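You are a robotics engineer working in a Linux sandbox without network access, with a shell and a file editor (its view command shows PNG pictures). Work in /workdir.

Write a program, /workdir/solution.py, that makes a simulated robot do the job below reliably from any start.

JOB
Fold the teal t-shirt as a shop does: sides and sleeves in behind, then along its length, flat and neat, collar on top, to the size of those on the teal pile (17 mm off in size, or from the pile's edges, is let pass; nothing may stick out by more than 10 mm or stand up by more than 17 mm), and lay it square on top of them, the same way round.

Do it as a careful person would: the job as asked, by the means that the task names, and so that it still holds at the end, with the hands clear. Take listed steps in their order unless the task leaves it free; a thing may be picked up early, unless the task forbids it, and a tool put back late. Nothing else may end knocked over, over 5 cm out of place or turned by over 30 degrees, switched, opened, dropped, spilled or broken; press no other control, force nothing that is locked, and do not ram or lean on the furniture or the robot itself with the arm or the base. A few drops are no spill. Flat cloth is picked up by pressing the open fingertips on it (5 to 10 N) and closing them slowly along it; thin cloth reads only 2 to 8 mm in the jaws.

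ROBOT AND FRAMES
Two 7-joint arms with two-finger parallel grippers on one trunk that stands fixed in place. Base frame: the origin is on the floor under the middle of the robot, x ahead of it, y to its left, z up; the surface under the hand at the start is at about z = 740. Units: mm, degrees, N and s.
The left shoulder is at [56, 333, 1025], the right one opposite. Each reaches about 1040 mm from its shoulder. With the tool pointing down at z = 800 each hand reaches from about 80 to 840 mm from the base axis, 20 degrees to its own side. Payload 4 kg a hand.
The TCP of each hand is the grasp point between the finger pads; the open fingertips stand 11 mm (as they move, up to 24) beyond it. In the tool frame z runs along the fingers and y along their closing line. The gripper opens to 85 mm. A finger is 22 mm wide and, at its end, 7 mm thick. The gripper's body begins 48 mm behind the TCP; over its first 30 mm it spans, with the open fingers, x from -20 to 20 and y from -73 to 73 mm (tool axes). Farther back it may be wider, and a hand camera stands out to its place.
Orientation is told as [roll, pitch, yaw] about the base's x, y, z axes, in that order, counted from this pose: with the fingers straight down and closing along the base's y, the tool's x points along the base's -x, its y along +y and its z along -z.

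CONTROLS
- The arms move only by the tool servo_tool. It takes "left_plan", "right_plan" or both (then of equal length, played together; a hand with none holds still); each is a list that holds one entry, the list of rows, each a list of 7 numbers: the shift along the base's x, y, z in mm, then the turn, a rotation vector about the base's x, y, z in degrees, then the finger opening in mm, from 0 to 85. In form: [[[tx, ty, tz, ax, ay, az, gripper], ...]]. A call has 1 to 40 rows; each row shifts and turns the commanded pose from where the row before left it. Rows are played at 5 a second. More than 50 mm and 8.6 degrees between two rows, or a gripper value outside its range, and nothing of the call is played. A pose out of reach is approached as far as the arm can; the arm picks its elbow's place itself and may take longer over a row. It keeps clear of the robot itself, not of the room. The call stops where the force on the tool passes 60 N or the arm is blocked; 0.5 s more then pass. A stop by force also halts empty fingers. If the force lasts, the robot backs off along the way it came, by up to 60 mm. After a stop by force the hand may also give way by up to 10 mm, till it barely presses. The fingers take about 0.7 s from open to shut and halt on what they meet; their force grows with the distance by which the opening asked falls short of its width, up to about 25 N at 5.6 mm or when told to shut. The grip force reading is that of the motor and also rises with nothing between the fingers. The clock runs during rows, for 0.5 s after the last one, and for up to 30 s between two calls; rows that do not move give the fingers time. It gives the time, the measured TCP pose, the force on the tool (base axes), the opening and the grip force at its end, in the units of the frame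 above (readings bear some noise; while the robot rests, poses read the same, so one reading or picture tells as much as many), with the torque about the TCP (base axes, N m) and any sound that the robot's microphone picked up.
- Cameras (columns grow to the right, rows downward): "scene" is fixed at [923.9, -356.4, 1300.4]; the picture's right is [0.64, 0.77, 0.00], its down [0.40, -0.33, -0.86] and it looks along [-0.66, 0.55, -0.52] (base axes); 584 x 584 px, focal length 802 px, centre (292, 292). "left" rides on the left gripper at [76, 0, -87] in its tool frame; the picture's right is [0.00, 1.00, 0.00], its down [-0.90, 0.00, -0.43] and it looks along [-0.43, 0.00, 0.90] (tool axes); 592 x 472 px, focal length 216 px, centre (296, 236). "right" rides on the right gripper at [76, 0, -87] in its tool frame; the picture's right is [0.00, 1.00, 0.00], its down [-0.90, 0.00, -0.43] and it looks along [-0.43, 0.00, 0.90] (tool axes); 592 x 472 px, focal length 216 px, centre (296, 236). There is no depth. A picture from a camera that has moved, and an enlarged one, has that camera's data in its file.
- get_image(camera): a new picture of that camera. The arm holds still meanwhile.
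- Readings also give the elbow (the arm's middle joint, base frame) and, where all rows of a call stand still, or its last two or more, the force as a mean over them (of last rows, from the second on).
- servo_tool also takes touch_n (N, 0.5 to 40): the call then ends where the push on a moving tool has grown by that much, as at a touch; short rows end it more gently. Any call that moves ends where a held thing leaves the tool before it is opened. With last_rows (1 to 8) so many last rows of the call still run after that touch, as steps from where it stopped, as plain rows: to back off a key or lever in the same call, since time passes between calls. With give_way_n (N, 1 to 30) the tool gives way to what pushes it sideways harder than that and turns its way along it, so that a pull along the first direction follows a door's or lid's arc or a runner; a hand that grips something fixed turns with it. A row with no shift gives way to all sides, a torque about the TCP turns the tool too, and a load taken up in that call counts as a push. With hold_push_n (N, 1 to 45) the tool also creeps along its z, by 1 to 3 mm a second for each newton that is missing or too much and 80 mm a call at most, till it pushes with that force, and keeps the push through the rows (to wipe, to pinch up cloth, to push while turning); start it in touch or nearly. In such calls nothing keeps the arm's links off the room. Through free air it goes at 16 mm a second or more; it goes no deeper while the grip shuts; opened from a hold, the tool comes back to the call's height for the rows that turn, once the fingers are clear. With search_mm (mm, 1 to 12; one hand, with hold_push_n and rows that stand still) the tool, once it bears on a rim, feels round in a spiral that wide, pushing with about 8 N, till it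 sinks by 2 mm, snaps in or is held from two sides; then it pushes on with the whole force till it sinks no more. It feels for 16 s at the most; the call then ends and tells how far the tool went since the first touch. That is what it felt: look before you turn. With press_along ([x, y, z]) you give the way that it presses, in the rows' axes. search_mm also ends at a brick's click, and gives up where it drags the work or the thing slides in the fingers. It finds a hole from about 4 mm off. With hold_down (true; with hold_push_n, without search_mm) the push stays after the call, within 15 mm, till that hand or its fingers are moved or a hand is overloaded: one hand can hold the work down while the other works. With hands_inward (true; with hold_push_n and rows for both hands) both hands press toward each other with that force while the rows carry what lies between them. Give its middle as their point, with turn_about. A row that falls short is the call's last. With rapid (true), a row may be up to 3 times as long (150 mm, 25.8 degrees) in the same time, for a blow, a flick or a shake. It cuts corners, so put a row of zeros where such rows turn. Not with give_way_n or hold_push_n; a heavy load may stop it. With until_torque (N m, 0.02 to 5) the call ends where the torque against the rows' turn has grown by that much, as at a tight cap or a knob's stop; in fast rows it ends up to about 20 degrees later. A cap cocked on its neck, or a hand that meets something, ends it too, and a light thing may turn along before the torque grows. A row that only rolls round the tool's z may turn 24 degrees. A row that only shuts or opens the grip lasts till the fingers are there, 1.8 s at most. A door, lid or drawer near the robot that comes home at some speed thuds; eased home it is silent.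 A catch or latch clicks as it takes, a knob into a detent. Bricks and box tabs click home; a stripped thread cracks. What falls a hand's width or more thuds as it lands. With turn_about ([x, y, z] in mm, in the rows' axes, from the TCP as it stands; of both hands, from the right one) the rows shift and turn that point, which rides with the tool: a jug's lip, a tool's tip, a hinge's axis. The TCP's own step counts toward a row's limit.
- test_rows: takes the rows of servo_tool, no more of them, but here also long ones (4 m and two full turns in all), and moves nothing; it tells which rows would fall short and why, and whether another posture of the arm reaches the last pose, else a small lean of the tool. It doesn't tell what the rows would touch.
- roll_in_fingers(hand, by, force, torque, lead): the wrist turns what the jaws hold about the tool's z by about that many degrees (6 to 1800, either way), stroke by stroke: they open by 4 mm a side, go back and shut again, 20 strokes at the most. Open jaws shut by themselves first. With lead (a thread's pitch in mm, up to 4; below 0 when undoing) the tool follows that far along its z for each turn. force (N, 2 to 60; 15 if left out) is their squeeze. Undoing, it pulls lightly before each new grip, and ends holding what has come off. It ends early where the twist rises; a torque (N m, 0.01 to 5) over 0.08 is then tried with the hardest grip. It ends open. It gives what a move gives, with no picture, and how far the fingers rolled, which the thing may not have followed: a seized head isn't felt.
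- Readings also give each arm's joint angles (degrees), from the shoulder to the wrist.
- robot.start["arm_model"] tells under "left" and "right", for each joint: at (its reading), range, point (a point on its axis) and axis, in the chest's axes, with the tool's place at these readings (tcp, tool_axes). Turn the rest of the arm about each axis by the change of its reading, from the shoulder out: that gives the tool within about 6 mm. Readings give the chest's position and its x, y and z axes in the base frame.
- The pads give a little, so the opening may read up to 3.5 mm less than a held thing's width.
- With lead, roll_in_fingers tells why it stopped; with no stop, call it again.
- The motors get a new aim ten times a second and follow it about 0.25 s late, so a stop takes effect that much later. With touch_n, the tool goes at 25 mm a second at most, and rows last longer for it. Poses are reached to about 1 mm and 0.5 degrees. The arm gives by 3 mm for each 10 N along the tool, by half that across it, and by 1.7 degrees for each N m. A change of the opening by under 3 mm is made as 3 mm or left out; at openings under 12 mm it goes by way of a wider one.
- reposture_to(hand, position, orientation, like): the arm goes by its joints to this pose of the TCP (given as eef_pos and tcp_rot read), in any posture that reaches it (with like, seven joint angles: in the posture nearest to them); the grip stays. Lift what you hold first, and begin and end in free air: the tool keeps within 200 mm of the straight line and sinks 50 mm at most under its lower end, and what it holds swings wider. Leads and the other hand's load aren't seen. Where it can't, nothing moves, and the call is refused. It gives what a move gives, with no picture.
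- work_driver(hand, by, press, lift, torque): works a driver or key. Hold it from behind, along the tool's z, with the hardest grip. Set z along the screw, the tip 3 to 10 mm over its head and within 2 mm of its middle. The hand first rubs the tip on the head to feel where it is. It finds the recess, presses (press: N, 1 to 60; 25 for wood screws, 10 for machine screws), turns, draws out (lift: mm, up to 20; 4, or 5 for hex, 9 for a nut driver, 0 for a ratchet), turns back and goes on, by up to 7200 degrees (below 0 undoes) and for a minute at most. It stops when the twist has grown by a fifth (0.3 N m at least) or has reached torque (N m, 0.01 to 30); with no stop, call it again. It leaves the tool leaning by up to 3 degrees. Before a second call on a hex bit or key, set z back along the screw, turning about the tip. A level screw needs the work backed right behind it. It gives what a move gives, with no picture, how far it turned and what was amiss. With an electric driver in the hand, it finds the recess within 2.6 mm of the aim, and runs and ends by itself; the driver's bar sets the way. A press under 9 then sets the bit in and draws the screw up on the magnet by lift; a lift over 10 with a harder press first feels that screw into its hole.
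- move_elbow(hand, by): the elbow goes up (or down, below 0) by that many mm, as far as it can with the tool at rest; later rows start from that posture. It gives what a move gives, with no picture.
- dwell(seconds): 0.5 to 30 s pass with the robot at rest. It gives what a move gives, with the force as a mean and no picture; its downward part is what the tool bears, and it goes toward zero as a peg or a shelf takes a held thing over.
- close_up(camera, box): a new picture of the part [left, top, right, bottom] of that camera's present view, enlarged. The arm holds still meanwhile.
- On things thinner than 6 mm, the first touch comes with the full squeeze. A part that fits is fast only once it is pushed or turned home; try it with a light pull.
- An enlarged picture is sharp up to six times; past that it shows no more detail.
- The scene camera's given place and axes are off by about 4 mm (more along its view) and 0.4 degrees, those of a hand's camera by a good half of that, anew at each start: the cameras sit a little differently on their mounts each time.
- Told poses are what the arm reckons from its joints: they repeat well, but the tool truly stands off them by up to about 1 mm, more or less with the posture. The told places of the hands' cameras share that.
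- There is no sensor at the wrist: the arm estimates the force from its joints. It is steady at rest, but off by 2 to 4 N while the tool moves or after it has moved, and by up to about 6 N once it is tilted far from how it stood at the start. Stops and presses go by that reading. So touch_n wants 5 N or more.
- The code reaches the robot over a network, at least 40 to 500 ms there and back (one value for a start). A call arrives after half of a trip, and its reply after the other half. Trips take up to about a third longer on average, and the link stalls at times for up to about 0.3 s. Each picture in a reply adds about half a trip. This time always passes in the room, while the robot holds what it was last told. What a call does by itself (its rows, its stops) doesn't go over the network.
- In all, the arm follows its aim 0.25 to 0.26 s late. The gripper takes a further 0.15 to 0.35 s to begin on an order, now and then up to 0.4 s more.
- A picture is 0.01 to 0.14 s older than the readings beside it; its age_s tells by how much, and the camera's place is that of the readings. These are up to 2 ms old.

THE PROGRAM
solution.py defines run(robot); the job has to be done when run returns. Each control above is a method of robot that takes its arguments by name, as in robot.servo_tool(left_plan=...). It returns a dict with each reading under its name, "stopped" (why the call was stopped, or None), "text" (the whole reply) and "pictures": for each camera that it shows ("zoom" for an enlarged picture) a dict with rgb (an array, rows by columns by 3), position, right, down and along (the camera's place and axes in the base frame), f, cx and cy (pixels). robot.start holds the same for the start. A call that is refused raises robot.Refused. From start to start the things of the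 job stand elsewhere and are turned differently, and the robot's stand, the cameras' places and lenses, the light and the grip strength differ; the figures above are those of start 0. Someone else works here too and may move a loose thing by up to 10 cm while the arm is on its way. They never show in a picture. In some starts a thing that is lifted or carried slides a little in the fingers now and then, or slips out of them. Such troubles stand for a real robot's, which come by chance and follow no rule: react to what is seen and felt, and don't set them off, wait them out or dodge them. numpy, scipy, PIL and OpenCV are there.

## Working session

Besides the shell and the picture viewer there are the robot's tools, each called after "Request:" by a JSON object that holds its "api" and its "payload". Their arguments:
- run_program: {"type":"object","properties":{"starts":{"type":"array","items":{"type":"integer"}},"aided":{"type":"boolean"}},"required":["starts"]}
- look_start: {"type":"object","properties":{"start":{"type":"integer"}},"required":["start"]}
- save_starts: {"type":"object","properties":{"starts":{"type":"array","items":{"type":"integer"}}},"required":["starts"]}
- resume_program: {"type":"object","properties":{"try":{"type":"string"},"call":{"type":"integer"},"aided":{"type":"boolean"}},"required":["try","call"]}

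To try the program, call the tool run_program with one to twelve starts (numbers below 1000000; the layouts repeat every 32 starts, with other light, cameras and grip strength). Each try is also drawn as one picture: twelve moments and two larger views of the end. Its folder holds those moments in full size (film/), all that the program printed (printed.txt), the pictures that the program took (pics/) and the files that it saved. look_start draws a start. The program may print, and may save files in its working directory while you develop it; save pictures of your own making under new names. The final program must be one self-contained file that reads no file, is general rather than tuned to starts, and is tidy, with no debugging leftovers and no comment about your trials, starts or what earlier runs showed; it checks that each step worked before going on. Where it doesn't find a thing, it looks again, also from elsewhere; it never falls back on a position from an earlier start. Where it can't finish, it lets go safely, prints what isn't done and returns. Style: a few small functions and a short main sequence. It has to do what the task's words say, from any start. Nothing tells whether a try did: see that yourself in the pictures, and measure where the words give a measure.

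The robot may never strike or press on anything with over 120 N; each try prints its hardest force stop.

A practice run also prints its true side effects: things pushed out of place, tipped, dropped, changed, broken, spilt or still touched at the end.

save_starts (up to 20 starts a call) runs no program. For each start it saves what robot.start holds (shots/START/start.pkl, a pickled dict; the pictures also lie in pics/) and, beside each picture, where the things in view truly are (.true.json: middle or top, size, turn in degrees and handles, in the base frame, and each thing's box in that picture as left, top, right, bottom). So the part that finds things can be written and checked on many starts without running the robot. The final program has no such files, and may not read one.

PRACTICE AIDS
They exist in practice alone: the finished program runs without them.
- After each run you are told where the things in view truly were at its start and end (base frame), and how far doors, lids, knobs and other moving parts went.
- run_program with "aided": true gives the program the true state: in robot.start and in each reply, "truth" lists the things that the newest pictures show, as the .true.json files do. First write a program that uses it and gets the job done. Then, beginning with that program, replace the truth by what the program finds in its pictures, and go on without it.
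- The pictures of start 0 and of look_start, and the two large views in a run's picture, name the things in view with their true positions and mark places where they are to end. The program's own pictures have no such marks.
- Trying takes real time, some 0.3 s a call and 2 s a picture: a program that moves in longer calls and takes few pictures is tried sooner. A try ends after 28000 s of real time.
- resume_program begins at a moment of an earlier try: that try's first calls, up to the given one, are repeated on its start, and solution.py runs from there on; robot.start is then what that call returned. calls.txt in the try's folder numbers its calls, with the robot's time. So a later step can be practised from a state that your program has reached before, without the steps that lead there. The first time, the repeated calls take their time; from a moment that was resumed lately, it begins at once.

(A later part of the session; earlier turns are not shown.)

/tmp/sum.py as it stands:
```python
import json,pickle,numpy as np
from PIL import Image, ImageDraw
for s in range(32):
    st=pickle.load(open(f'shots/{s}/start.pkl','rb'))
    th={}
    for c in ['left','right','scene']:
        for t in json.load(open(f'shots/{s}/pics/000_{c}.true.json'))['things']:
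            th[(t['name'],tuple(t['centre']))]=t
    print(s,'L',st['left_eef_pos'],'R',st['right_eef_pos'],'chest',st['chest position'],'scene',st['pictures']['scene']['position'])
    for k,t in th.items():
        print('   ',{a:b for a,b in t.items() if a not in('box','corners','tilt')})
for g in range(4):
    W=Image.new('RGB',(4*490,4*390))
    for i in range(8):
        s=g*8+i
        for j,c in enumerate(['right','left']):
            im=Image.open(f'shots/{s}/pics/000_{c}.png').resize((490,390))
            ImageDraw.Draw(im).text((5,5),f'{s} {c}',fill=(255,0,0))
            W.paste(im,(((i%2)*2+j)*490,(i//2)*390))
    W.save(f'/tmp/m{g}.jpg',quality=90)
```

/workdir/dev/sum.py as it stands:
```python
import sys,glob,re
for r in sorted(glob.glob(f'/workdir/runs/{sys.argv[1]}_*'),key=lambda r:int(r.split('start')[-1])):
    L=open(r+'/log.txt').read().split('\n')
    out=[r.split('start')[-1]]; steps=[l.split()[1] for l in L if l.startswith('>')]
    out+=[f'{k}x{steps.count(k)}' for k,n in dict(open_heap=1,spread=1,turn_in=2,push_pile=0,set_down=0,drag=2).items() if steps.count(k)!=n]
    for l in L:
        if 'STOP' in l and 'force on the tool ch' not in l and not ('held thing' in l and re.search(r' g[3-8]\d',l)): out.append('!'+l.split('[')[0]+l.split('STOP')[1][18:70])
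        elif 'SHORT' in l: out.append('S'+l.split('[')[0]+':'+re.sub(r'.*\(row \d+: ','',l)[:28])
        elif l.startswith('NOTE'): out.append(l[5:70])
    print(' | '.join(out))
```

```bash
cd /workdir; sed -n 340,500p dev/core.py
```

```text
    left_first = sorted((first, second), key=lambda i: -edge[i].imag)
    return [edge[i] + inset * unit(heading(ahead[i] + behind[i])) for i, inset in zip(left_first, (21, 18))]


def extreme(edge, direction):
    return edge[(edge * np.conj(direction)).real.argmax()]


def side_at(edge, s, k):
    """Where an outline's left (k = 1) or right side lies at a place along it."""
    return k * (k * edge.imag[abs(edge.real - s) <= max(4, abs(edge.real - s).min())]).max()


def end_at(edge, t):
    """Where an outline's far end lies at a place across it."""
    return side_at(1j * np.conj(edge), t, 1)


def width_at(edge, s):
    return side_at(edge, s, 1) - side_at(edge, s, -1)


def middle(edge, s):
    return s + .5j * (side_at(edge, s, 1) + side_at(edge, s, -1))


def far_corner(edge, k):
    """A place just inside an outline's far left (k = 1) or right corner."""
    s = end_at(edge, side_at(edge, extreme(edge, 1 + k * 1j).real - 14, k) - 18 * k) - 14
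    return s + 1j * (side_at(edge, s, k) - 10 * k)


def collar_frame(edge, about):
    """The frame of a shirt that lies with its collar toward the robot: from between the neck's peaks to the hem."""
    local = about.local(edge)
    hem = middle(local, local.real.max() - 45)
    body = local[abs(local.imag - hem.imag) < 125]
    line = -np.append(np.conj(COLLAR[:0:-1]), COLLAR)
    model = along(np.append(line, line[-2:0:-1]), 5)
    neck = fit(model, body[body.real < body.real.min() + 45], (-10, 10))[0].origin
    return about.at(neck, hem - neck)


def strip_frame(edge, about):
    """The frame of a shirt with its sides folded in: from the collar along its middle."""
    local = about.local(edge)
    a, b = (np.mean(span) + 1j * np.median([middle(local, s).imag for s in np.linspace(*span, 9)])
            for span in ((45, 130), (290, 400)))
    line = about.at(a, b - a)
    return line.at(line.local(edge).real.min())


def packet_frame(edge, about):
    """The frame at the middle of a folded shirt."""
    local = about.local(edge)
    a, b = middle(local, local.real.min() + 35), middle(local, local.real.max() - 55)
    line = about.at(a, b - a)
    local = line.local(edge)
    return line.at((local.real.min() + local.real.max()) / 2)


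# ---------------------------------------------------------------- looking

def look_pose(hand, view, height):
    return pose(hand, view(-60), height - 110, OPEN, heading(view.axis), 9 * view.axis, True)


def rest_pose(hand):
    return pose(hand, SHOULDER[hand] + 440, 290, OPEN, 0, 9, True)


def look(arms, hand, view, height):
    """A picture from above a frame's origin, with the other hand out of the way."""
    goal = {hand: look_pose(hand, view, height), OTHER[hand]: rest_pose(OTHER[hand])}
    with suppress(Trouble):
        arms.move(goal)
    for h in goal:
        arms.straighten(h, goal[h])
    return arms.picture(hand)


def find(arms, hand, view, height, level, pile=None):
    """The outline at a level and the print of the teal thing at a frame's origin; looks around if it is not there."""
    for shift in (0, 120j, -120j, -100):
        with suppress(Trouble):
            return cloth(look(arms, hand, view.at(shift), height), view.origin, level, pile)
    raise Trouble("the cloth is not to be found")


def find_pile(arms, place, axis):
    for _ in range(3):
        edge, _ = find(arms, "right", Frame(place, axis), 430, PILE_HEIGHT - 9)
        pile, error = fit(mirrored(FOLDED), edge[abs(edge - place) < 200])
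        if error < 3 and abs(pile.origin - place) < 60:
            return pile
        place = pile.origin
    raise Trouble("the pile is not to be found")


def work_place(table, left_edge, pile):
    """The frame for the flat shirt: near the table's front edge, beside the pile, with the hem in reach of both hands."""
    base = table.local(0)
    across = max(base.imag, table.local(pile(mirrored(FOLDED))).imag.max() + 255)
    sleeves = table.at(max(25, base.real + 290) + 120 + 1j * min(across, table.local(left_edge).imag - 300))
    for turn in range(0, 12, 2):
        work = sleeves.at(0, unit(-turn)).at(-120)
        if abs(work(435 - 65j) - SHOULDER["right"]) < 865:
            break
    if abs(work(425 + 140j) - SHOULDER["left"]) > REACH:
        raise Trouble("the table has no place that both hands reach")
    return work


def survey(arms):
    """Find a place for the work, the pile and the loose shirt."""
    for reach, turn in ((380, 0), (480, 25)):
        for hand, k in SIGN.items():
            arms.straighten(hand, pose(hand, reach + 250j * k, 440, OPEN, turn * k, 6 * unit(turn * k), True))
        pictures = [arms.picture(h) for h in ("right", "left")]
        things = teal_things(pictures)
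        if len(things) == 2:
            break
    else:
        raise Trouble("the shirt and the pile are not both to be found")
    table = strongest_border(pictures, things[1], np.arange(120, 241.), 350, np.arange(120, 480, 3.)).at(0, -1)
    left = strongest_border(pictures, table(120), [heading(table.axis) + 90], 90, np.arange(200, 900, 3.))
    pile = find_pile(arms, things[0], table.axis)
    return work_place(table, left.origin, pile), pile, things[1]


# ---------------------------------------------------------------- handling cloth

def press(arms, openings, height, force):
    """Lower the fingertips from a height till they bear on the table."""
    for descent in ([(10 - height) / 3] * 3, [], []):
        arms.play({h: [[.02, 0, z, 0, 0, 0, gap] for z in descent + [0] * 7] for h, gap in openings.items()},
                  hold_push_n=force, press_along=[0, 0, -1])
        if all(arms.state[h + "_wrist_force"][2] > force - 2.5 for h in openings):
            return


def jaw_rows(gaps, out):
    """Rows that take the jaws through these openings while the finger opposite to `out` stays in place."""
    return [[*xy(out * (b - a) / 2 + .02), 0, 0, 0, 0, b] for a, b in zip(gaps, gaps[1:])]


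def pinch(arms, grips, height, opening, under=None, force=7):
    """Press the open fingertips on the cloth and shut them along it. One hand may come in under the other's arm."""
    if len(grips) > 1 and abs(grips["left"].place - grips["right"].place) < 100:
        raise Trouble("the grips are too close together")

    def above(hands, z, gap):
        return {h: pose(h, g.place + g.out * gap / 2, z, gap, g.side, g.lean, True) for h, g in grips.items() if h in hands}

    way = [above(grips, z, opening) for z in (height + 100, height + 100, height)]
    if under in grips:
        way[0][under][1] += 300 * SIGN[under]
        way[1][under][2] -= 65
    arms.move(*way)
    empty = list(grips)
    for gap in (opening, opening + 10, opening + 20):
```

```bash
cd /workdir; cat dev/tools.py; cat dev/fake.py; python3 dev/sum.py 027; ls runs | tail -40
```

```text
import json,pickle,numpy as np,cv2,glob,os
from PIL import Image
def loadpic(p):
    d=json.load(open(p[:-4]+'.json'))
    d={k:(np.array(v) if isinstance(v,list) else v) for k,v in d.items()}
    d['rgb']=np.array(Image.open(p).convert('RGB'))
    return d
def proj(c,P):
    d=np.asarray(P,float)-c['position']
    z=d@c['along']
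    return np.stack([c['cx']+c['f']*(d@c['right'])/z,c['cy']+c['f']*(d@c['down'])/z],-1),z
def back(c,uv,z):
    uv=np.asarray(uv,float)
    r=c['along']+(uv[...,:1]-c['cx'])/c['f']*c['right']+(uv[...,1:]-c['cy'])/c['f']*c['down']
    t=(z-c['position'][2])/r[...,2:]
    return c['position']+t*r
def ortho(c,z=740,xr=(100,1100),yr=(-900,900),res=2.0):
    # picture: up=+x, left=+y
    xs=np.arange(xr[1],xr[0],-res); ys=np.arange(yr[1],yr[0],-res)
    X,Y=np.meshgrid(xs,ys,indexing='ij')
    uv,zz=proj(c,np.stack([X,Y,np.full_like(X,z)],-1))
    uv[zz<=0]=-10
    return cv2.remap(c['rgb'],(uv[...,0]-.5).astype('f'),(uv[...,1]-.5).astype('f'),cv2.INTER_CUBIC)
def grid(im,xr,yr,res,step=100):
    im=im.copy()
    for x in range(int(np.ceil(xr[0]/step))*step,int(xr[1])+1,step):
        r=int((xr[1]-x)/res); cv2.line(im,(0,r),(12,r),(255,0,0),1); cv2.putText(im,str(x),(14,r+4),0,.35,(255,0,0),1)
        for y in range(int(np.ceil(yr[0]/step))*step,int(yr[1])+1,step):
            cv2.drawMarker(im,(int((yr[1]-y)/res),r),(255,0,0),0,4,1)
    for y in range(int(np.ceil(yr[0]/step))*step,int(yr[1])+1,step):
        cv2.putText(im,str(y),(int((yr[1]-y)/res)-12,10),0,.35,(255,0,0),1)
    return im
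def mont(ims,n,path,labels=None):
    h=max(i.shape[0] for i in ims); w=max(i.shape[1] for i in ims)
    R=(len(ims)+n-1)//n
    W=np.zeros((R*h,n*w,3),np.uint8)
    for k,i in enumerate(ims):
        i=np.ascontiguousarray(i)
        if labels is not None: cv2.putText(i,str(labels[k]),(4,i.shape[0]-6),0,.5,(255,0,255),1)
        W[k//n*h:k//n*h+i.shape[0],k%n*w:k%n*w+i.shape[1]]=i
    Image.fromarray(W).save(path,quality=88)
# fake.py <run dir>: kinematic dry run of solution.py that is fed the looks of an earlier try
import sys,pickle,os,glob,json
run=os.path.abspath(sys.argv[1])
sys.path.insert(0,'/workdir'); sys.path.insert(0,'/workdir/dev'); os.chdir('/tmp')
import numpy as np, solution as S
from scipy.spatial.transform import Rotation as Rot
from tools import loadpic
class Fake:
    class Refused(Exception): pass
    def __init__(s,n):
        s.start=pickle.load(open(f'/workdir/shots/{n%32}/start.pkl','rb')); s.st=dict(s.start)
        s.pics={h:[loadpic(f) for f in sorted(glob.glob(run+f'/pics/*_{h}.png'))[1:]] for h in S.HANDS}
        s.pics={h:([p for p in v if p['position'][2]>1050],[p for p in v if p['position'][2]<1050]) for h,v in s.pics.items()}
    def set(s,h,p,R,g):
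        s.st[h+'_eef_pos']=list(p); s.st[h+'_tcp_rot']=list(R.as_euler('xyz',degrees=True)); s.st[h+'_finger_gap']=max(g,3)
        f=R.apply([0,0,-1]); lean=S.unit(S.heading(complex(*f[:2])))*np.degrees(np.arccos(np.clip(-f[2],-1,1)))
        side=S.heading(complex(*(S.tool_turn(-180,lean).inv()*R).apply([-1,0,0])[:2]))
        w=np.array(p)-309*f; way=S.heading(complex(*w[:2])-S.SHOULDER[h]); rel=S.wrap(side-way)
        s.st[h+'_joint angles']=[-S.SIGN[h]*way]+[0]*5+[-rel*S.SIGN[h]]
        s.st[h+'_elbow']=[*S.xy((S.SHOULDER[h]+complex(*p[:2]))/2),1300]
        s.rel=max(getattr(s,'rel',0),abs(rel))
    def reposture_to(s,hand,position,orientation,like):
        s.set(hand,position,Rot.from_euler('xyz',orientation,degrees=True),85); return dict(s.st,stopped=None,text='')
    def servo_tool(s,**a):
        s.rel=0
        for h in S.HANDS:
            if h+'_plan' in a:
                rows=np.array(a[h+'_plan'][0]); assert len(rows)<=40
                if 'touch_n' in a: rows=rows[:3]
                for r in rows:
                    assert np.linalg.norm(r[:3])<50 and np.linalg.norm(r[3:6])<8.6 and 0<=r[6]<=85
                    s.set(h,np.array(s.st[h+'_eef_pos'])+r[:3],Rot.from_rotvec(r[3:6],degrees=True)*Rot.from_euler('xyz',s.st[h+'_tcp_rot'],degrees=True),r[6])
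                s.st[h+'_wrist_force']=[0,0,a.get('hold_push_n',0)]
        s.st['clock']+=len(rows)/5+.5
        return dict(s.st,stopped='touch' if 'touch_n' in a else None,text=f'reach rel {s.rel:.0f}' if s.rel>160 else '')
    def get_image(s,camera):
        high,low=s.pics[camera]
        p=low[-1] if s.st[camera+'_finger_gap']<10 else high.pop(0) if len(high)>1 else high[0]
        return dict(s.st,stopped=None,text='',pictures={camera:p})
    move_elbow=close_up=lambda s,**k:dict(s.st,stopped=None,text='')
S.run(Fake(int(run.split('start')[-1])))
36 | open_heapx3 | spreadx3 | turn_inx0 | set_downx4 | dragx0 | !14(left hand): the arm was blocked; the commanded pose | TROUBLE stopped in row 1 (left hand): the arm was blocked; the co | S47:joint 4 at its end (1 is at  | S58:joint 4 at its end (1 is at  | S59:joint 4 at its end (1 is at  | S60:joint 4 at its end (1 is at  | S61:joint 4 at its end (1 is at  | S62:joint 4 at its end (1 is at  | TROUBLE a hand does not reach its place | S71:joint 4 at its end (1 is at  | S72:joint 4 at its end (1 is at  | S73:joint 4 at its end (1 is at  | S74:joint 4 at its end (1 is at  | S75:joint 4 at its end (1 is at  | TROUBLE a hand does not reach its place | TROUBLE the shirt does not lie flat
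37 | push_pilex2 | W 162 164 161 161 164 158 | P 222x 166 167 164 | L -102..120 75/100 81/98 86/91 max 86/100 pile-2+1 z843 | F -104..123 78/96 82/98 84/88 max 85/99 pile-6-4 z835
42 | S25:joint 4 at its end (1 is at  | S26:joint 4 at its end (1 is at  | W 164 166 164 164 167 167 | P 215x 167 173 177 | behind left | P 208x 170 176 176 | behind left | P 202x 168 179 173 | L -101..113 74/102 81/100 83/95 max 84/102 pile-3+2 z854 | F -103..114 74/100 80/101 84/97 max 85/103 pile-3+2 z839
44 | open_heapx2 | push_pilex2 | S7:the arm would meet the other | S9:the arm would meet the other | S11:the arm would meet the other | S13:the arm would meet the other | S15:the arm would meet the other | TROUBLE a hand does not reach its place | TROUBLE reposture_to was refused: it found no way there; nothing  | W 177 166 167 173 180 180 | P 222x 180 185 194 | L -111..115 82/107 90/104 97/102 max 99/107 pile+0+1 z851 | F -117..117 84/98 102/97 105/93 max 105/99 pile-0-2 z837
45 | W 155 155 152 158 164 156 | P 214x 161 164 162 | L -99..121 89/82 91/81 95/81 max 95/83 pile-3-1 z846 | F -101..122 85/77 88/81 92/81 max 92/82 pile-3-1 z840
47 | W 165 168 167 166 166 161 | P 225x 171 176 171 | L -110..114 80/96 84/95 84/94 max 85/97 pile-0+0 z847 | F -112..118 76/96 83/96 83/91 max 84/98 pile+0+2 z838
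50 | push_pilex2 | W 177 176 175 179 181 178 | P 222x 185 187 186 | L -111..114 85/112 94/110 97/97 max 97/115 pile+0-1 z843 | F -114..116 80/108 96/104 98/97 max 100/108 pile+0+3 z835
51 | S23:joint 4 at its end (1 is at  | S24:joint 4 at its end (1 is at  | W 149 156 154 156 160 157 | P 221x 164 165 161 | L -119..104 79/91 83/89 91/85 max 92/92 pile+8-1 z839 | F -120..107 77/93 83/91 91/86 max 93/95 pile+7+0 z835
54 | W 167 168 167 167 173 168 | P 223x 174 176 177 | L -108..113 93/85 99/87 99/83 max 100/87 pile-0-1 z844 | F -113..112 87/85 95/86 97/82 max 97/88 pile+1+0 z838
58 | S26:joint 4 at its end (1 is at  | S27:joint 4 at its end (1 is at  | S28:joint 4 at its end (1 is at  | S29:joint 4 at its end (1 is at  | W 169 169 165 168 169 164 | P 226x 171 175 179 | behind left | P 214x 173 180 184 | L -107..112 96/89 96/90 94/93 max 101/94 pile-3-3 z852 | F -113..116 92/83 99/85 100/89 max 104/90 pile-3-3 z838
59 | set_downx1 | W 170 171 170 173 176 176 | P 224x 180 182 183 | L -109..116 89/99 88/99 88/101 max 91/103 pile-1-0 z847 | F -119..113 80/102 82/106 86/106 max 87/109 pile+3+3 z840 | TROUBLE the shirt is not square on the pile: its edges are [ 2.  
60 | S23:joint 4 at its end (1 is at  | W 143 147 150 156 162 162 | P 225x 158 172 172 | L -112..120 83/83 88/85 94/82 max 95/85 pile-4-2 z843 | F -115..119 80/83 86/89 89/85 max 90/89 pile-3-1 z838
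022_start2
023_start0
023_start13
023_start15
023_start19
023_start2
023_start22
023_start25
023_start26
023_start28
023_start4
023_start7
023_start9
024_start4
025_start0
025_start13
025_start15
025_start19
025_start2
025_start22
025_start25
025_start26
025_start28
025_start4
025_start7
025_start9
026_start12
026_start18
027_start36
027_start37
027_start42
027_start44
027_start45
027_start47
027_start50
027_start51
027_start54
027_start58
027_start59
027_start60
```

```bash
cd /workdir; W=6 python3 dev/y.py 027 220 heap,open_heap1,spread1; cp /tmp/o.jpg /tmp/a.jpg; W=6 python3 dev/y.py 027 220 drag1,turn_in1,turn_in; cp /tmp/o.jpg /tmp/b.jpg
```

```text
(no output)
```

View /tmp/a.jpg

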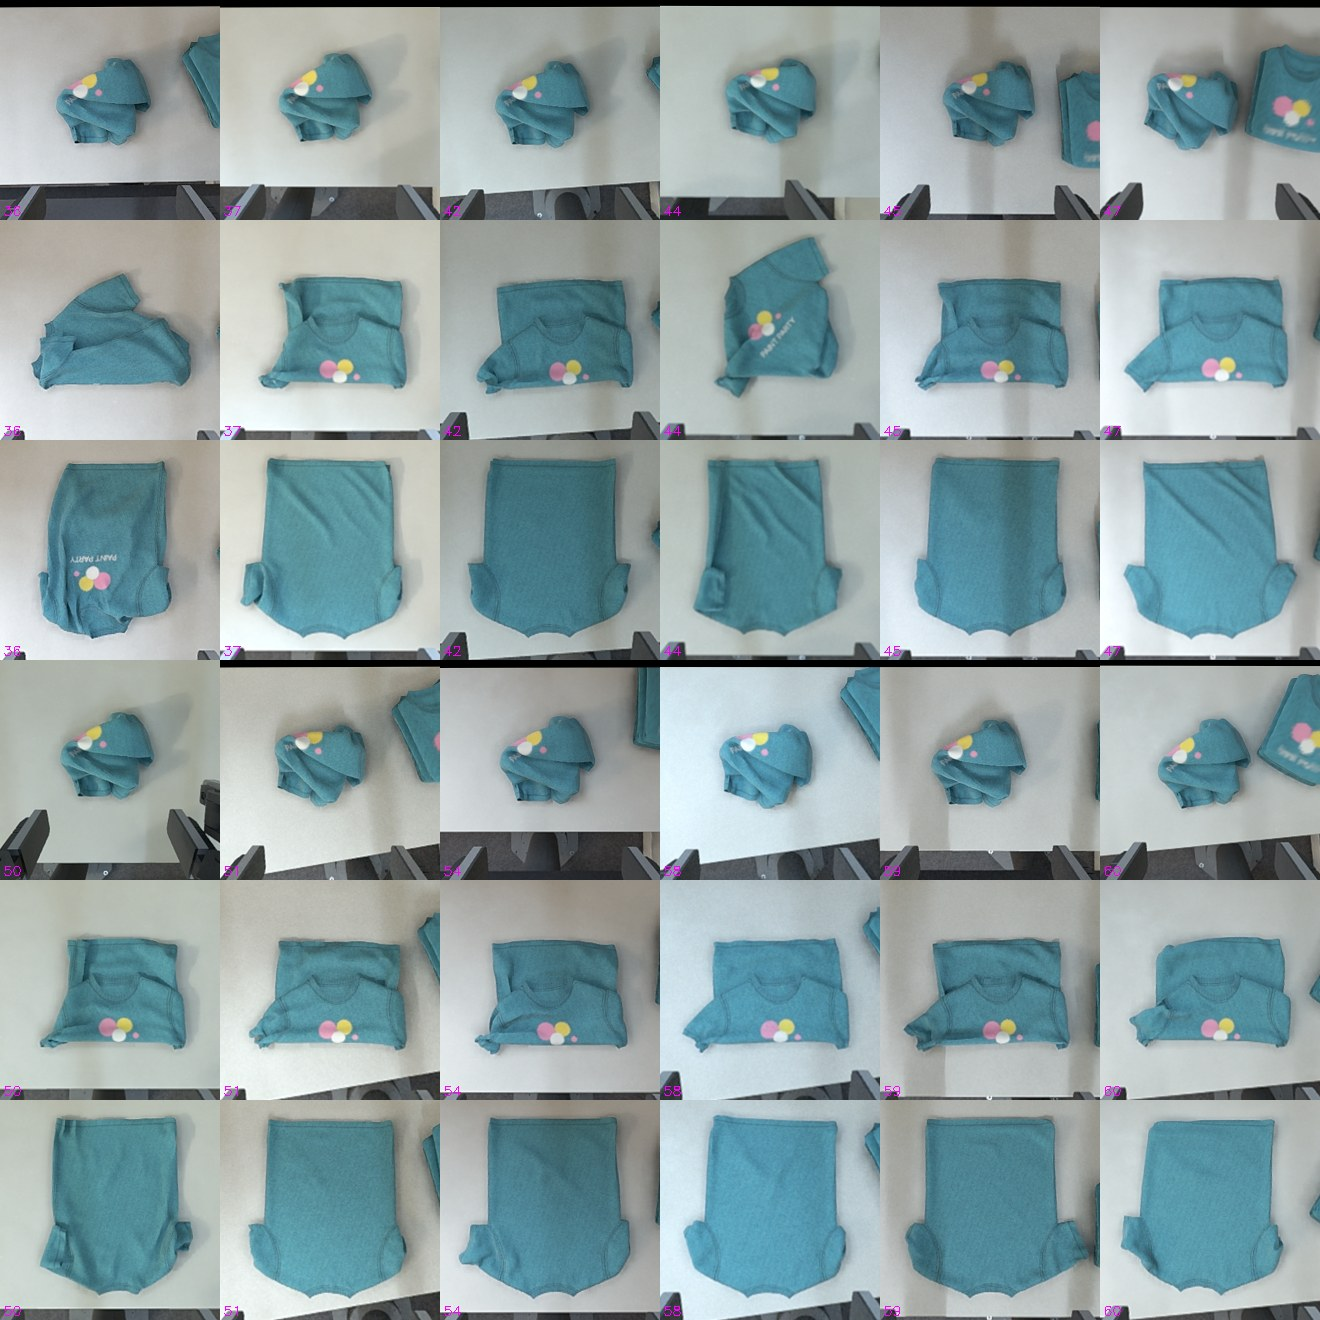

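View /tmp/b.jpg

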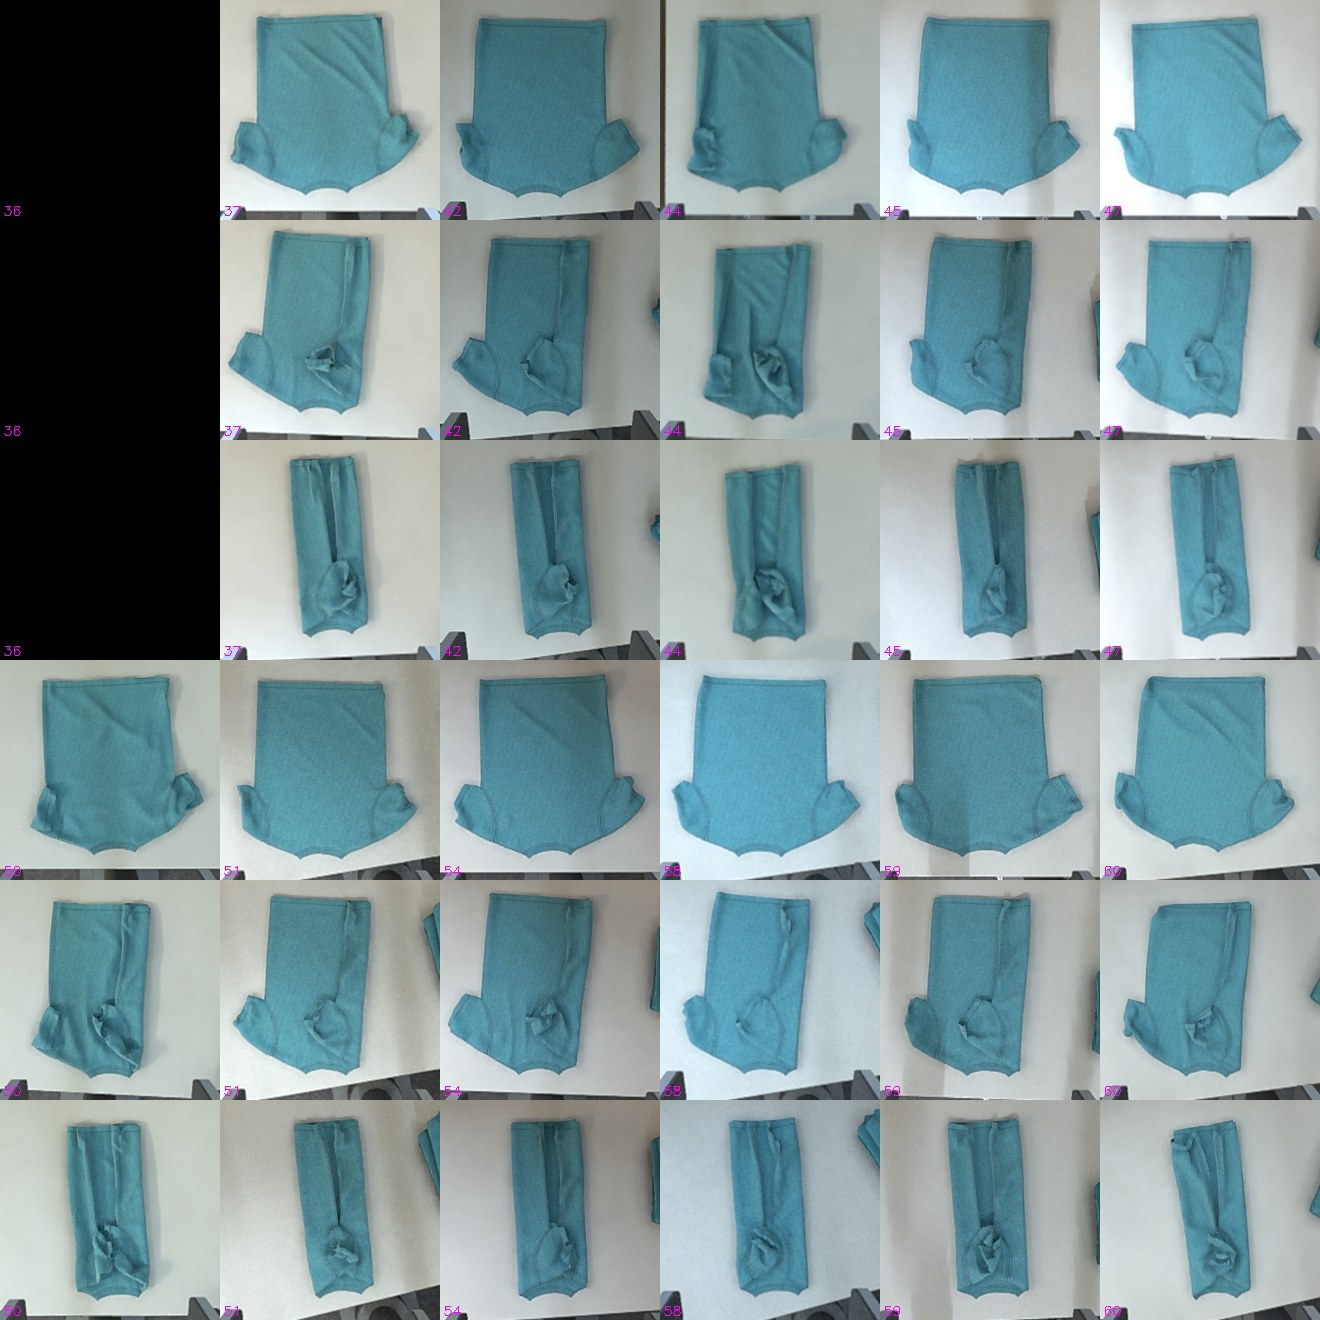

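```bash
cd /workdir; cat runs/027_start59/log.txt | cut -c1-210 | sed -n 1,200p
```

```text
> survey 0
1[7|9] L 380,250,439,0,t6 F0,1,-0 g85.3/0 j14,-1,-1  reposture_to
2[16|23] R 380,-250,440,-0,t6 F2,-0,-0 g85.3/0 j8,-1,-7  reposture_to
5[19|31] L 498,334,290,-0,t9 F-1,-0,0 g85.3/0 j-2,13,-2 R 429,-150,320,0,t9 F0,-0,1 g85.3/0 j12,10,-21 
  FIND 6 right 490,-150 h-0 z53 face True s -117..102 t -92..89 [[460, 243, 741], [451, 219, 741], [501, 169, 741], [389, 219, 747], [532, 223, 750]] 808.0
pile 484,-152 -0.2
work 290,193 -0.0
7[22|36] L 395,200,310,0,t9 F1,-0,-1 g85.3/0 j14,2,-11 R 498,-332,289,0,t9 F0,-1,-1 g85.3/0 j-9,13,-11 
  FIND 8 left 455,200 h-0 z12 face True s -88..122 t -88..141 [[460, 243, 741], [451, 219, 741], [501, 169, 741], [389, 219, 747], [532, 223, 750]] 808.0
> open_heap 8
9[27|71] L 389,287,26,-19,t9 F0,1,-1 g29.6/0 j4,28,-2 R 467,129,27,72,t24 F-1,0,1 g29.9/0 j28,49,-24 
10[29|152] L 389,286,2,-19,t9 F-2,1,7 g29.6/1 j3,32,-4 R 468,129,2,72,t24 F0,-0,7 g29.9/0 j29,51,-22 
11[36|480] L 390,286,2,-19,t9 F-2,1,8 g3.9/13 j3,32,-3 R 469,130,2,72,t24 F0,-0,8 g4.4/42 j29,51,-23 
12[36|527] L 389,286,11,-19,t9 F0,0,-2 g3.6/12 j4,31,-2 R 467,129,10,71,t24 F-1,-1,-1 g3.9/42 j29,50,-23 
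13[40|679] L 531,293,451,-18,t26 F-0,1,-1 g3.6/12 j4,4,6 R 531,93,451,18,t25 F1,0,0 g3.9/42 j43,33,-14 
14[44|808] L 531,367,451,-18,t25 F-0,-4,-2 g3.6/12 j-5,6,10 R 530,20,452,19,t25 F-0,2,1 g3.9/42 j33,23,-15 STOP stopped in row 17 (right hand): the force on the tool changed by as mu
15[49|955] L 390,362,6,-18,t13 F1,-1,3 g3.6/12 j-27,33,-14 R 391,23,6,18,t24 F1,2,1 g3.9/41 j70,40,20 
16[52|1011] L 384,368,115,-17,t13 F-0,0,-2 g29.6/0 j-15,13,3 R 377,18,115,18,t24 F0,0,1 g29.9/0 j65,24,10 
17[55|1024] L 455,193,430,0,t9 F-0,1,-2 g84.8/0 j22,9,2 R 498,-333,289,-0,t9 F1,-1,2 g85.3/0 j7,13,10 
  FIND 18 left 515,193 h-0 z5 face True s -147..125 t -195..208 [[626, 331, 742], [625, 23, 742], [438, 48, 741], [422, 390, 741], [542, 175, 746]] 768.0
> spread 18
19[58|1030] L 617,321,23,-0,t11 F-0,0,1 g36.4/0 j-1,44,2 R 619,33,22,-0,t11 F1,0,0 g35.6/0 j36,55,6 
20[61|1056] L 617,321,-0,-0,t11 F-3,1,8 g36.9/1 j-1,47,2 R 618,33,-0,-0,t11 F-2,-1,8 g35.9/0 j36,57,6 
21[63|1092] L 618,319,1,-0,t12 F-0,-1,6 g2.1/42 j-2,47,1 R 619,35,0,0,t12 F0,1,7 g2.3/42 j36,57,5 
22[64|1112] L 617,320,8,-0,t11 F-1,1,-1 g2.1/42 j-2,46,1 R 618,32,6,0,t11 F0,-1,0 g2.3/42 j36,56,6 
23[67|1173] L 530,323,450,0,t25 F0,-0,-2 g2.1/42 j-3,5,4 R 530,63,450,-0,t25 F3,-2,-0 g2.3/42 j49,27,9 
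24[70|1214] L 530,349,451,-0,t26 F-1,-2,-2 g2.1/42 j-6,6,6 R 530,37,451,0,t25 F1,3,0 g2.3/42 j47,23,9 STOP stopped in row 8 (right hand): the force on the tool changed by as muc
25[75|1284] L 716,345,5,0,t33 F-0,-0,-1 g2.1/42 j-15,61,4 R 714,42,5,-0,t33 F0,1,-1 g2.3/42 j13,63,-14 
26[78|1301] L 707,363,115,0,t33 F1,2,-0 g29.9/0 j-16,51,7 R 708,22,113,-0,t33 F0,-1,-1 g30.4/0 j12,52,-12 
27[81|1305] L 455,193,430,-0,t9 F-0,0,-0 g85.3/0 j30,9,11 R 497,-332,291,0,t9 F1,0,1 g85.3/0 j1,12,2 
  FIND 28 left 515,193 h-0 z5 face False s -213..224 t -242..206 [[727, 336, 747], [721, 37, 742], [394, -45, 749], [420, 352, 741], [311, 185, 742]] 765.0
> drag 28
29[87|1314] L 723,339,29,0,t11 F-1,0,-1 g38.0/0 j1,56,10 R 438,386,28,25,t31 F2,-1,1 g38.0/0 j71,69,3 
30[90|1335] L 723,340,-0,0,t11 F-2,1,7 g38.5/0 j1,58,9 R 439,387,2,25,t31 F2,-2,7 g38.0/0 j71,72,4 
31[92|1364] L 725,337,1,0,t12 F-0,-2,7 g2.3/42 j1,58,9 R 441,386,2,25,t31 F0,-2,7 g2.3/42 j71,72,4 
32[93|1376] L 723,339,7,0,t11 F-0,0,-3 g2.1/42 j1,57,9 R 439,386,9,25,t31 F1,-1,0 g2.1/42 j71,71,4 
33[94|1399] L 723,408,14,0,t11 F-1,1,-0 g2.1/42 j-6,58,8 R 439,456,14,25,t41 F1,-1,1 g2.3/42 j73,72,7 
34[99|1443] L 723,433,128,0,t11 F-0,-0,-2 g34.3/0 j-24,54,-30 R 439,479,125,25,t40 F2,-2,-1 g34.1/0 j72,70,2 
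35[104|1450] L 456,253,430,0,t9 F-0,1,-1 g84.8/0 j-18,9,-37 R 498,-332,291,0,t9 F-0,-2,-0 g85.3/0 j-0,12,1 
36[106|1453] L 455,253,430,0,t9 F-0,-0,-0 g84.8/0 j15,7,4  reposture_to
  FIND 37 left 515,253 h-0 z5 face False s -210..228 t -226..231 [[729, 435, 747], [731, 122, 742], [414, 28, 750], [418, 437, 741], [316, 263, 742]] 761.0
> drag 37
38[112|1463] L 436,41,28,-23,t25 F-1,0,-1 g37.7/0 j44,35,1 R 730,138,28,2,t26 F2,-2,2 g38.0/0 j40,70,4 
39[115|1492] L 437,41,2,-23,t26 F0,0,7 g38.0/0 j37,40,-8 R 730,139,-0,2,t26 F-1,-3,6 g38.5/2 j40,72,5 
40[121|1625] L 438,41,1,-23,t26 F1,0,6 g3.1/17 j37,40,-8 R 731,141,0,2,t26 F0,-0,7 g3.1/42 j40,72,4 
41[122|1642] L 436,41,9,-23,t25 F0,0,-1 g3.1/16 j39,38,-5 R 730,138,6,2,t25 F1,-1,-1 g3.1/41 j40,71,4 
42[124|1675] L 439,-39,14,-23,t25 F1,-0,-1 g3.1/16 j72,44,31 R 732,59,14,2,t17 F0,-1,1 g3.1/42 j28,68,-4 
> turn_in 42
43[128|1744] L 430,221,8,-8,t47 F1,0,0 g3.1/16 j-9,51,18 R 729,146,8,2,t38 F1,-1,2 g3.1/42 j52,74,19 
44[131|1782] L 429,237,113,-8,t47 F1,-2,-2 g34.1/0 j-8,31,23 R 727,159,119,2,t38 F2,-1,0 g34.3/0 j51,69,17 
45[135|1787] L 462,194,430,2,t9 F-1,2,-1 g84.8/0 j37,10,21 R 498,-333,292,0,t9 F1,-1,1 g85.3/0 j6,12,8 
  FIND 46 left 522,196 h2 z9 face False s -209..229 t -99..207 [[741, 339, 742], [730, 149, 765], [421, 253, 762], [432, 371, 741], [320, 188, 742]] 765.0
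47[140|1795] L 731,331,28,-3,t11 F0,-0,0 g37.7/0 j4,57,17 R 446,388,28,23,t34 F2,0,2 g38.5/0 j74,70,10 
48[143|1818] L 731,332,-0,-3,t11 F-3,1,7 g38.0/1 j4,60,16 R 447,388,2,22,t34 F-0,-1,7 g38.7/0 j74,72,10 
49[145|1855] L 733,331,0,-3,t11 F-3,1,7 g2.1/42 j4,59,16 R 449,388,2,22,t35 F1,-3,7 g2.3/42 j74,72,11 
50[146|1866] L 731,331,6,-3,t11 F0,1,-0 g2.1/42 j4,59,17 R 448,387,7,23,t34 F2,-1,-0 g2.3/42 j74,72,10 
> turn_in 50
51[149|1924] L 729,245,9,-3,t27 F-0,-0,-0 g2.1/42 j34,68,38 R 437,217,8,7,t48 F1,-2,1 g2.3/42 j36,54,-16 
52[152|1971] L 727,231,117,-3,t27 F0,0,-1 g34.3/0 j35,60,40 R 436,201,113,7,t48 F-0,-2,-1 g34.1/0 j28,40,-25 
53[156|1979] L 468,198,430,-2,t9 F-0,1,-1 g85.3/0 j48,12,38 R 498,-333,289,0,t9 F0,-0,0 g85.3/0 j-44,23,-61 
54[158|1983] L 468,198,430,-2,t9 F1,2,-2 g85.3/0 j20,10,1  reposture_to
55[161|1986] R 497,-333,290,0,t9 F0,-1,0 g85.3/0 j-11,13,-13  reposture_to
  FIND 56 left 528,195 h-3 z9 face False s -215..223 t -91..101 [[737, 230, 750], [731, 163, 766], [423, 239, 757], [427, 196, 760], [320, 183, 742]] 776.0
NOTE W 170 171 170 173 176 176
> fold_length 56
57[167|1995] L 352,282,32,-155,t23 F0,-1,-0 g40.0/0 j-13,38,-15 R 354,112,32,155,t24 F-1,0,1 g40.0/0 j19,61,-49 
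58[170|2020] L 352,282,0,-155,t23 F-1,-0,8 g40.0/1 j-13,42,-15 R 354,114,0,155,t23 F-2,-1,7 g40.0/0 j19,63,-48 
59[172|2064] L 353,263,2,-155,t23 F2,2,8 g3.6/8 j-11,42,-16 R 354,133,2,155,t23 F0,-3,8 g4.4/12 j22,64,-47 
60[173|2080] L 352,261,12,-155,t23 F-0,1,0 g3.1/7 j-11,41,-16 R 353,133,11,155,t23 F-1,-0,-1 g4.4/11 j22,63,-48 
61[181|2220] L 739,268,12,0,t32 F0,0,-1 g3.1/7 j-4,56,6 R 740,129,12,0,t31 F2,-1,0 g3.9/10 j31,67,5 
62[184|2250] L 739,283,121,0,t32 F0,1,0 g36.4/0 j-3,47,11 R 739,115,121,0,t31 F1,-1,0 g36.4/0 j32,58,9 
> fetch_pile 62
63[187|2254] L 498,333,290,-0,t9 F-0,-0,-0 g85.3/0 j21,13,28 R 424,-152,319,0,t9 F3,-0,0 g85.3/0 j44,8,18 
  FIND 64 right 484,-152 h-0 z53 face True s -111..108 t -90..92 [[736, 233, 749], [733, 164, 753], [685, 241, 769], [665, 223, 754], [759, 179, 742]] 781.0
pile 484,-152 -0.2
> take_packet 64
65[189|2258] L 585,197,329,0,t9 F-0,0,-1 g85.3/0 j30,27,26 R 498,-334,290,-0,t9 F0,-1,1 g85.3/0 j24,14,31 
  FIND 66 left 645,198 h0 z14 face True s -92..133 t -92..94 [[736, 233, 749], [733, 164, 753], [685, 241, 769], [665, 223, 754], [759, 179, 742]] 781.0
NOTE P 224x 180 182 183
67[193|2264] L 715,273,39,1,t26 F1,0,0 g67.1/0 j1,50,7 R 718,127,37,1,t26 F0,1,0 g67.1/0 j40,65,19 
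68[196|2287] L 717,278,-4,1,t26 F-1,6,7 g68.9/4 j-1,54,4 R 720,126,-2,1,t26 F-2,-4,9 g68.4/2 j40,68,18 
69[198|2334] L 721,260,2,1,t26 F-0,-0,10 g7.3/37 j-0,54,4 R 723,144,3,1,t27 F1,2,10 g6.5/30 j40,68,18 
70[199|2353] L 718,260,5,1,t26 F-0,-1,0 g6.8/37 j0,53,5 R 721,141,7,1,t26 F1,1,2 g6.0/29 j40,68,18 
71[201|2387] L 695,260,80,1,t30 F1,-2,-1 g6.8/36 j-5,45,2 R 696,139,78,1,t29 F1,1,-0 g6.0/30 j38,58,13 
72[202|2420] L 694,261,80,1,t30 F0,-5,-1 g6.8/36 j-5,45,2 R 696,136,79,1,t30 F1,3,1 g6.0/29 j37,57,12 STOP stopped in row 5 (right hand): the force on the tool changed by as muc
> stack 74
75[205|2488] L 547,257,261,1,t22 F0,-1,-1 g6.8/36 j-0,23,8 R 549,138,261,1,t22 F0,0,-0 g6.0/30 j42,39,12 
76[208|2559] L 384,4,262,-0,t22 F0,0,-1 g6.8/36 j29,13,-3 R 383,-111,262,-0,t10 F0,1,1 g6.0/29 j41,9,17 
  HOVER 76
79[213|2726] L 541,-96,80,-0,t30 F-0,1,0 g6.8/36 j37,40,-2 R 539,-211,79,-0,t22 F1,-1,0 g6.0/29 j17,29,10 
80[216|2792] L 540,-72,189,-0,t30 F1,0,-1 g40.0/0 j37,29,2 R 539,-234,192,-0,t22 F0,-0,-0 g40.0/0 j22,17,20 
81[219|2796] L 498,332,290,0,t9 F-1,-0,-0 g84.8/0 j8,13,11 R 424,-152,290,-0,t9 F2,-0,1 g85.3/0 j46,9,20 
  RESULT 82 L 483,-152 -1.0 [[560, -115, 811], [551, -189, 814], [510, -112, 830], [485, -119, 816], [586, -166, 804]] 847.0
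NOTE L -109..116 89/99 88/99 88/101 max 91/103 pile-1-0 z847
> pat 82
83[221|2801] L 498,334,290,-0,t9 F0,0,-1 g84.8/0 j8,12,11 
84[223|2803] R 540,-202,110,0,t0 F1,0,1 g60.3/0 j28,36,21 
85[225|2880] R 540,-203,68,-0,t0 F-1,-4,12 g61.1/3 j27,40,19 
86[226|2897] R 537,-200,105,-0,t0 F1,-0,2 g60.3/0 j28,37,20 STOP stopped in row 1 (right hand): the held thing left the tool; the comma
87[228|2904] R 538,-102,110,-0,t0 F-0,-1,1 g60.3/0 j37,40,20 
88[230|2949] R 539,-103,65,-0,t1 F-2,-2,12 g61.6/4 j36,44,18 
89[231|2970] R 538,-101,104,0,t1 F-2,-1,-1 g60.3/0 j36,40,18 STOP stopped in row 1 (right hand): the held thing left the tool; the comma
90[232|2981] R 468,-112,110,0,t0 F1,-1,1 g60.3/0 j41,32,19 
91[235|3046] R 470,-111,70,-0,t0 F-1,-1,12 g61.1/5 j40,37,18 
92[236|3063] R 468,-113,104,-0,t0 F0,-0,1 g59.5/0 j40,33,18 STOP stopped in row 1 (right hand): the held thing left the tool; the comma
93[237|3067] R 468,-192,110,-0,t0 F-1,-0,1 g59.5/0 j31,29,18 
94[240|3106] R 469,-192,69,-0,t0 F-1,-0,12 g60.3/3 j30,33,16 
95[241|3123] R 468,-191,106,-0,t0 F0,-1,0 g59.5/0 j31,30,18 STOP stopped in row 1 (right hand): the held thing left the tool; the comma
96[242|3128] R 398,-196,110,-0,t0 F-0,-0,-1 g59.5/0 j35,22,18 
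97[244|3185] R 399,-198,67,-0,t0 F-2,-1,12 g60.8/4 j33,28,16 
98[245|3201] R 398,-195,106,0,t0 F1,-1,-1 g59.5/0 j34,22,17 STOP stopped in row 1 (right hand): the held thing left the tool; the comma
99[246|3206] R 398,-106,110,-0,t0 F1,-1,1 g59.5/0 j45,26,16 
100[249|3259] R 397,-104,65,0,t0 F-4,1,12 g60.8/3 j43,31,14 
101[250|3276] R 401,-109,104,-1,t1 F-0,-0,1 g59.5/0 j44,27,16 STOP stopped in row 1 (right hand): the held thing left the tool; the comma
102[252|3279] L 498,333,290,-0,t9 F-1,2,-0 g84.8/0 j8,13,11 R 424,-108,290,-0,t9 F1,-0,-0 g85.3/0 j50,12,19 
105[254|3284] L 498,333,290,-0,t9 F-1,0,1 g84.8/0 j8,13,11 R 424,-196,290,0,t9 F0,0,0 g85.3/0 j41,6,21 
108[256|3288] L 498,333,290,-0,t9 F-1,-0,0 g84.8/0 j8,12,11 R 423,-152,320,-0,t9 F2,-0,0 g85.3/0 j45,8,19 
  RESULT 109 F 487,-149 -2.0 [[555, -120, 812], [545, -193, 812], [505, -118, 825], [481, -120, 813], [586, -174, 804]] 840.0
NOTE F -119..113 80/102 82/106 86/106 max 87/109 pile+3+3 z840
> check_stack 109
110[258|3291] L 498,333,290,0,t9 F1,0,-1 g84.8/0 j8,12,11 R 423,-152,320,-0,t9 F2,0,0 g85.3/0 j45,8,19 
  FIND 111 right 484,-152 h-0 z73 face True s -116..117 t -106..87 [[555, -120, 812], [545, -193, 812], [505, -118, 825], [481, -120, 813], [586, -174, 804]] 840.0
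NOTE TROUBLE the shirt is not square on the pile: its edges are [ 2.  1. -7. 12.] mm off
> set_down 111
112[260|3296] L 491,333,399,0,t9 F-2,0,-2 g29.9/0 j8,10,11 R 418,-153,430,-0,t9 F1,0,0 g29.9/0 j45,6,18 
```

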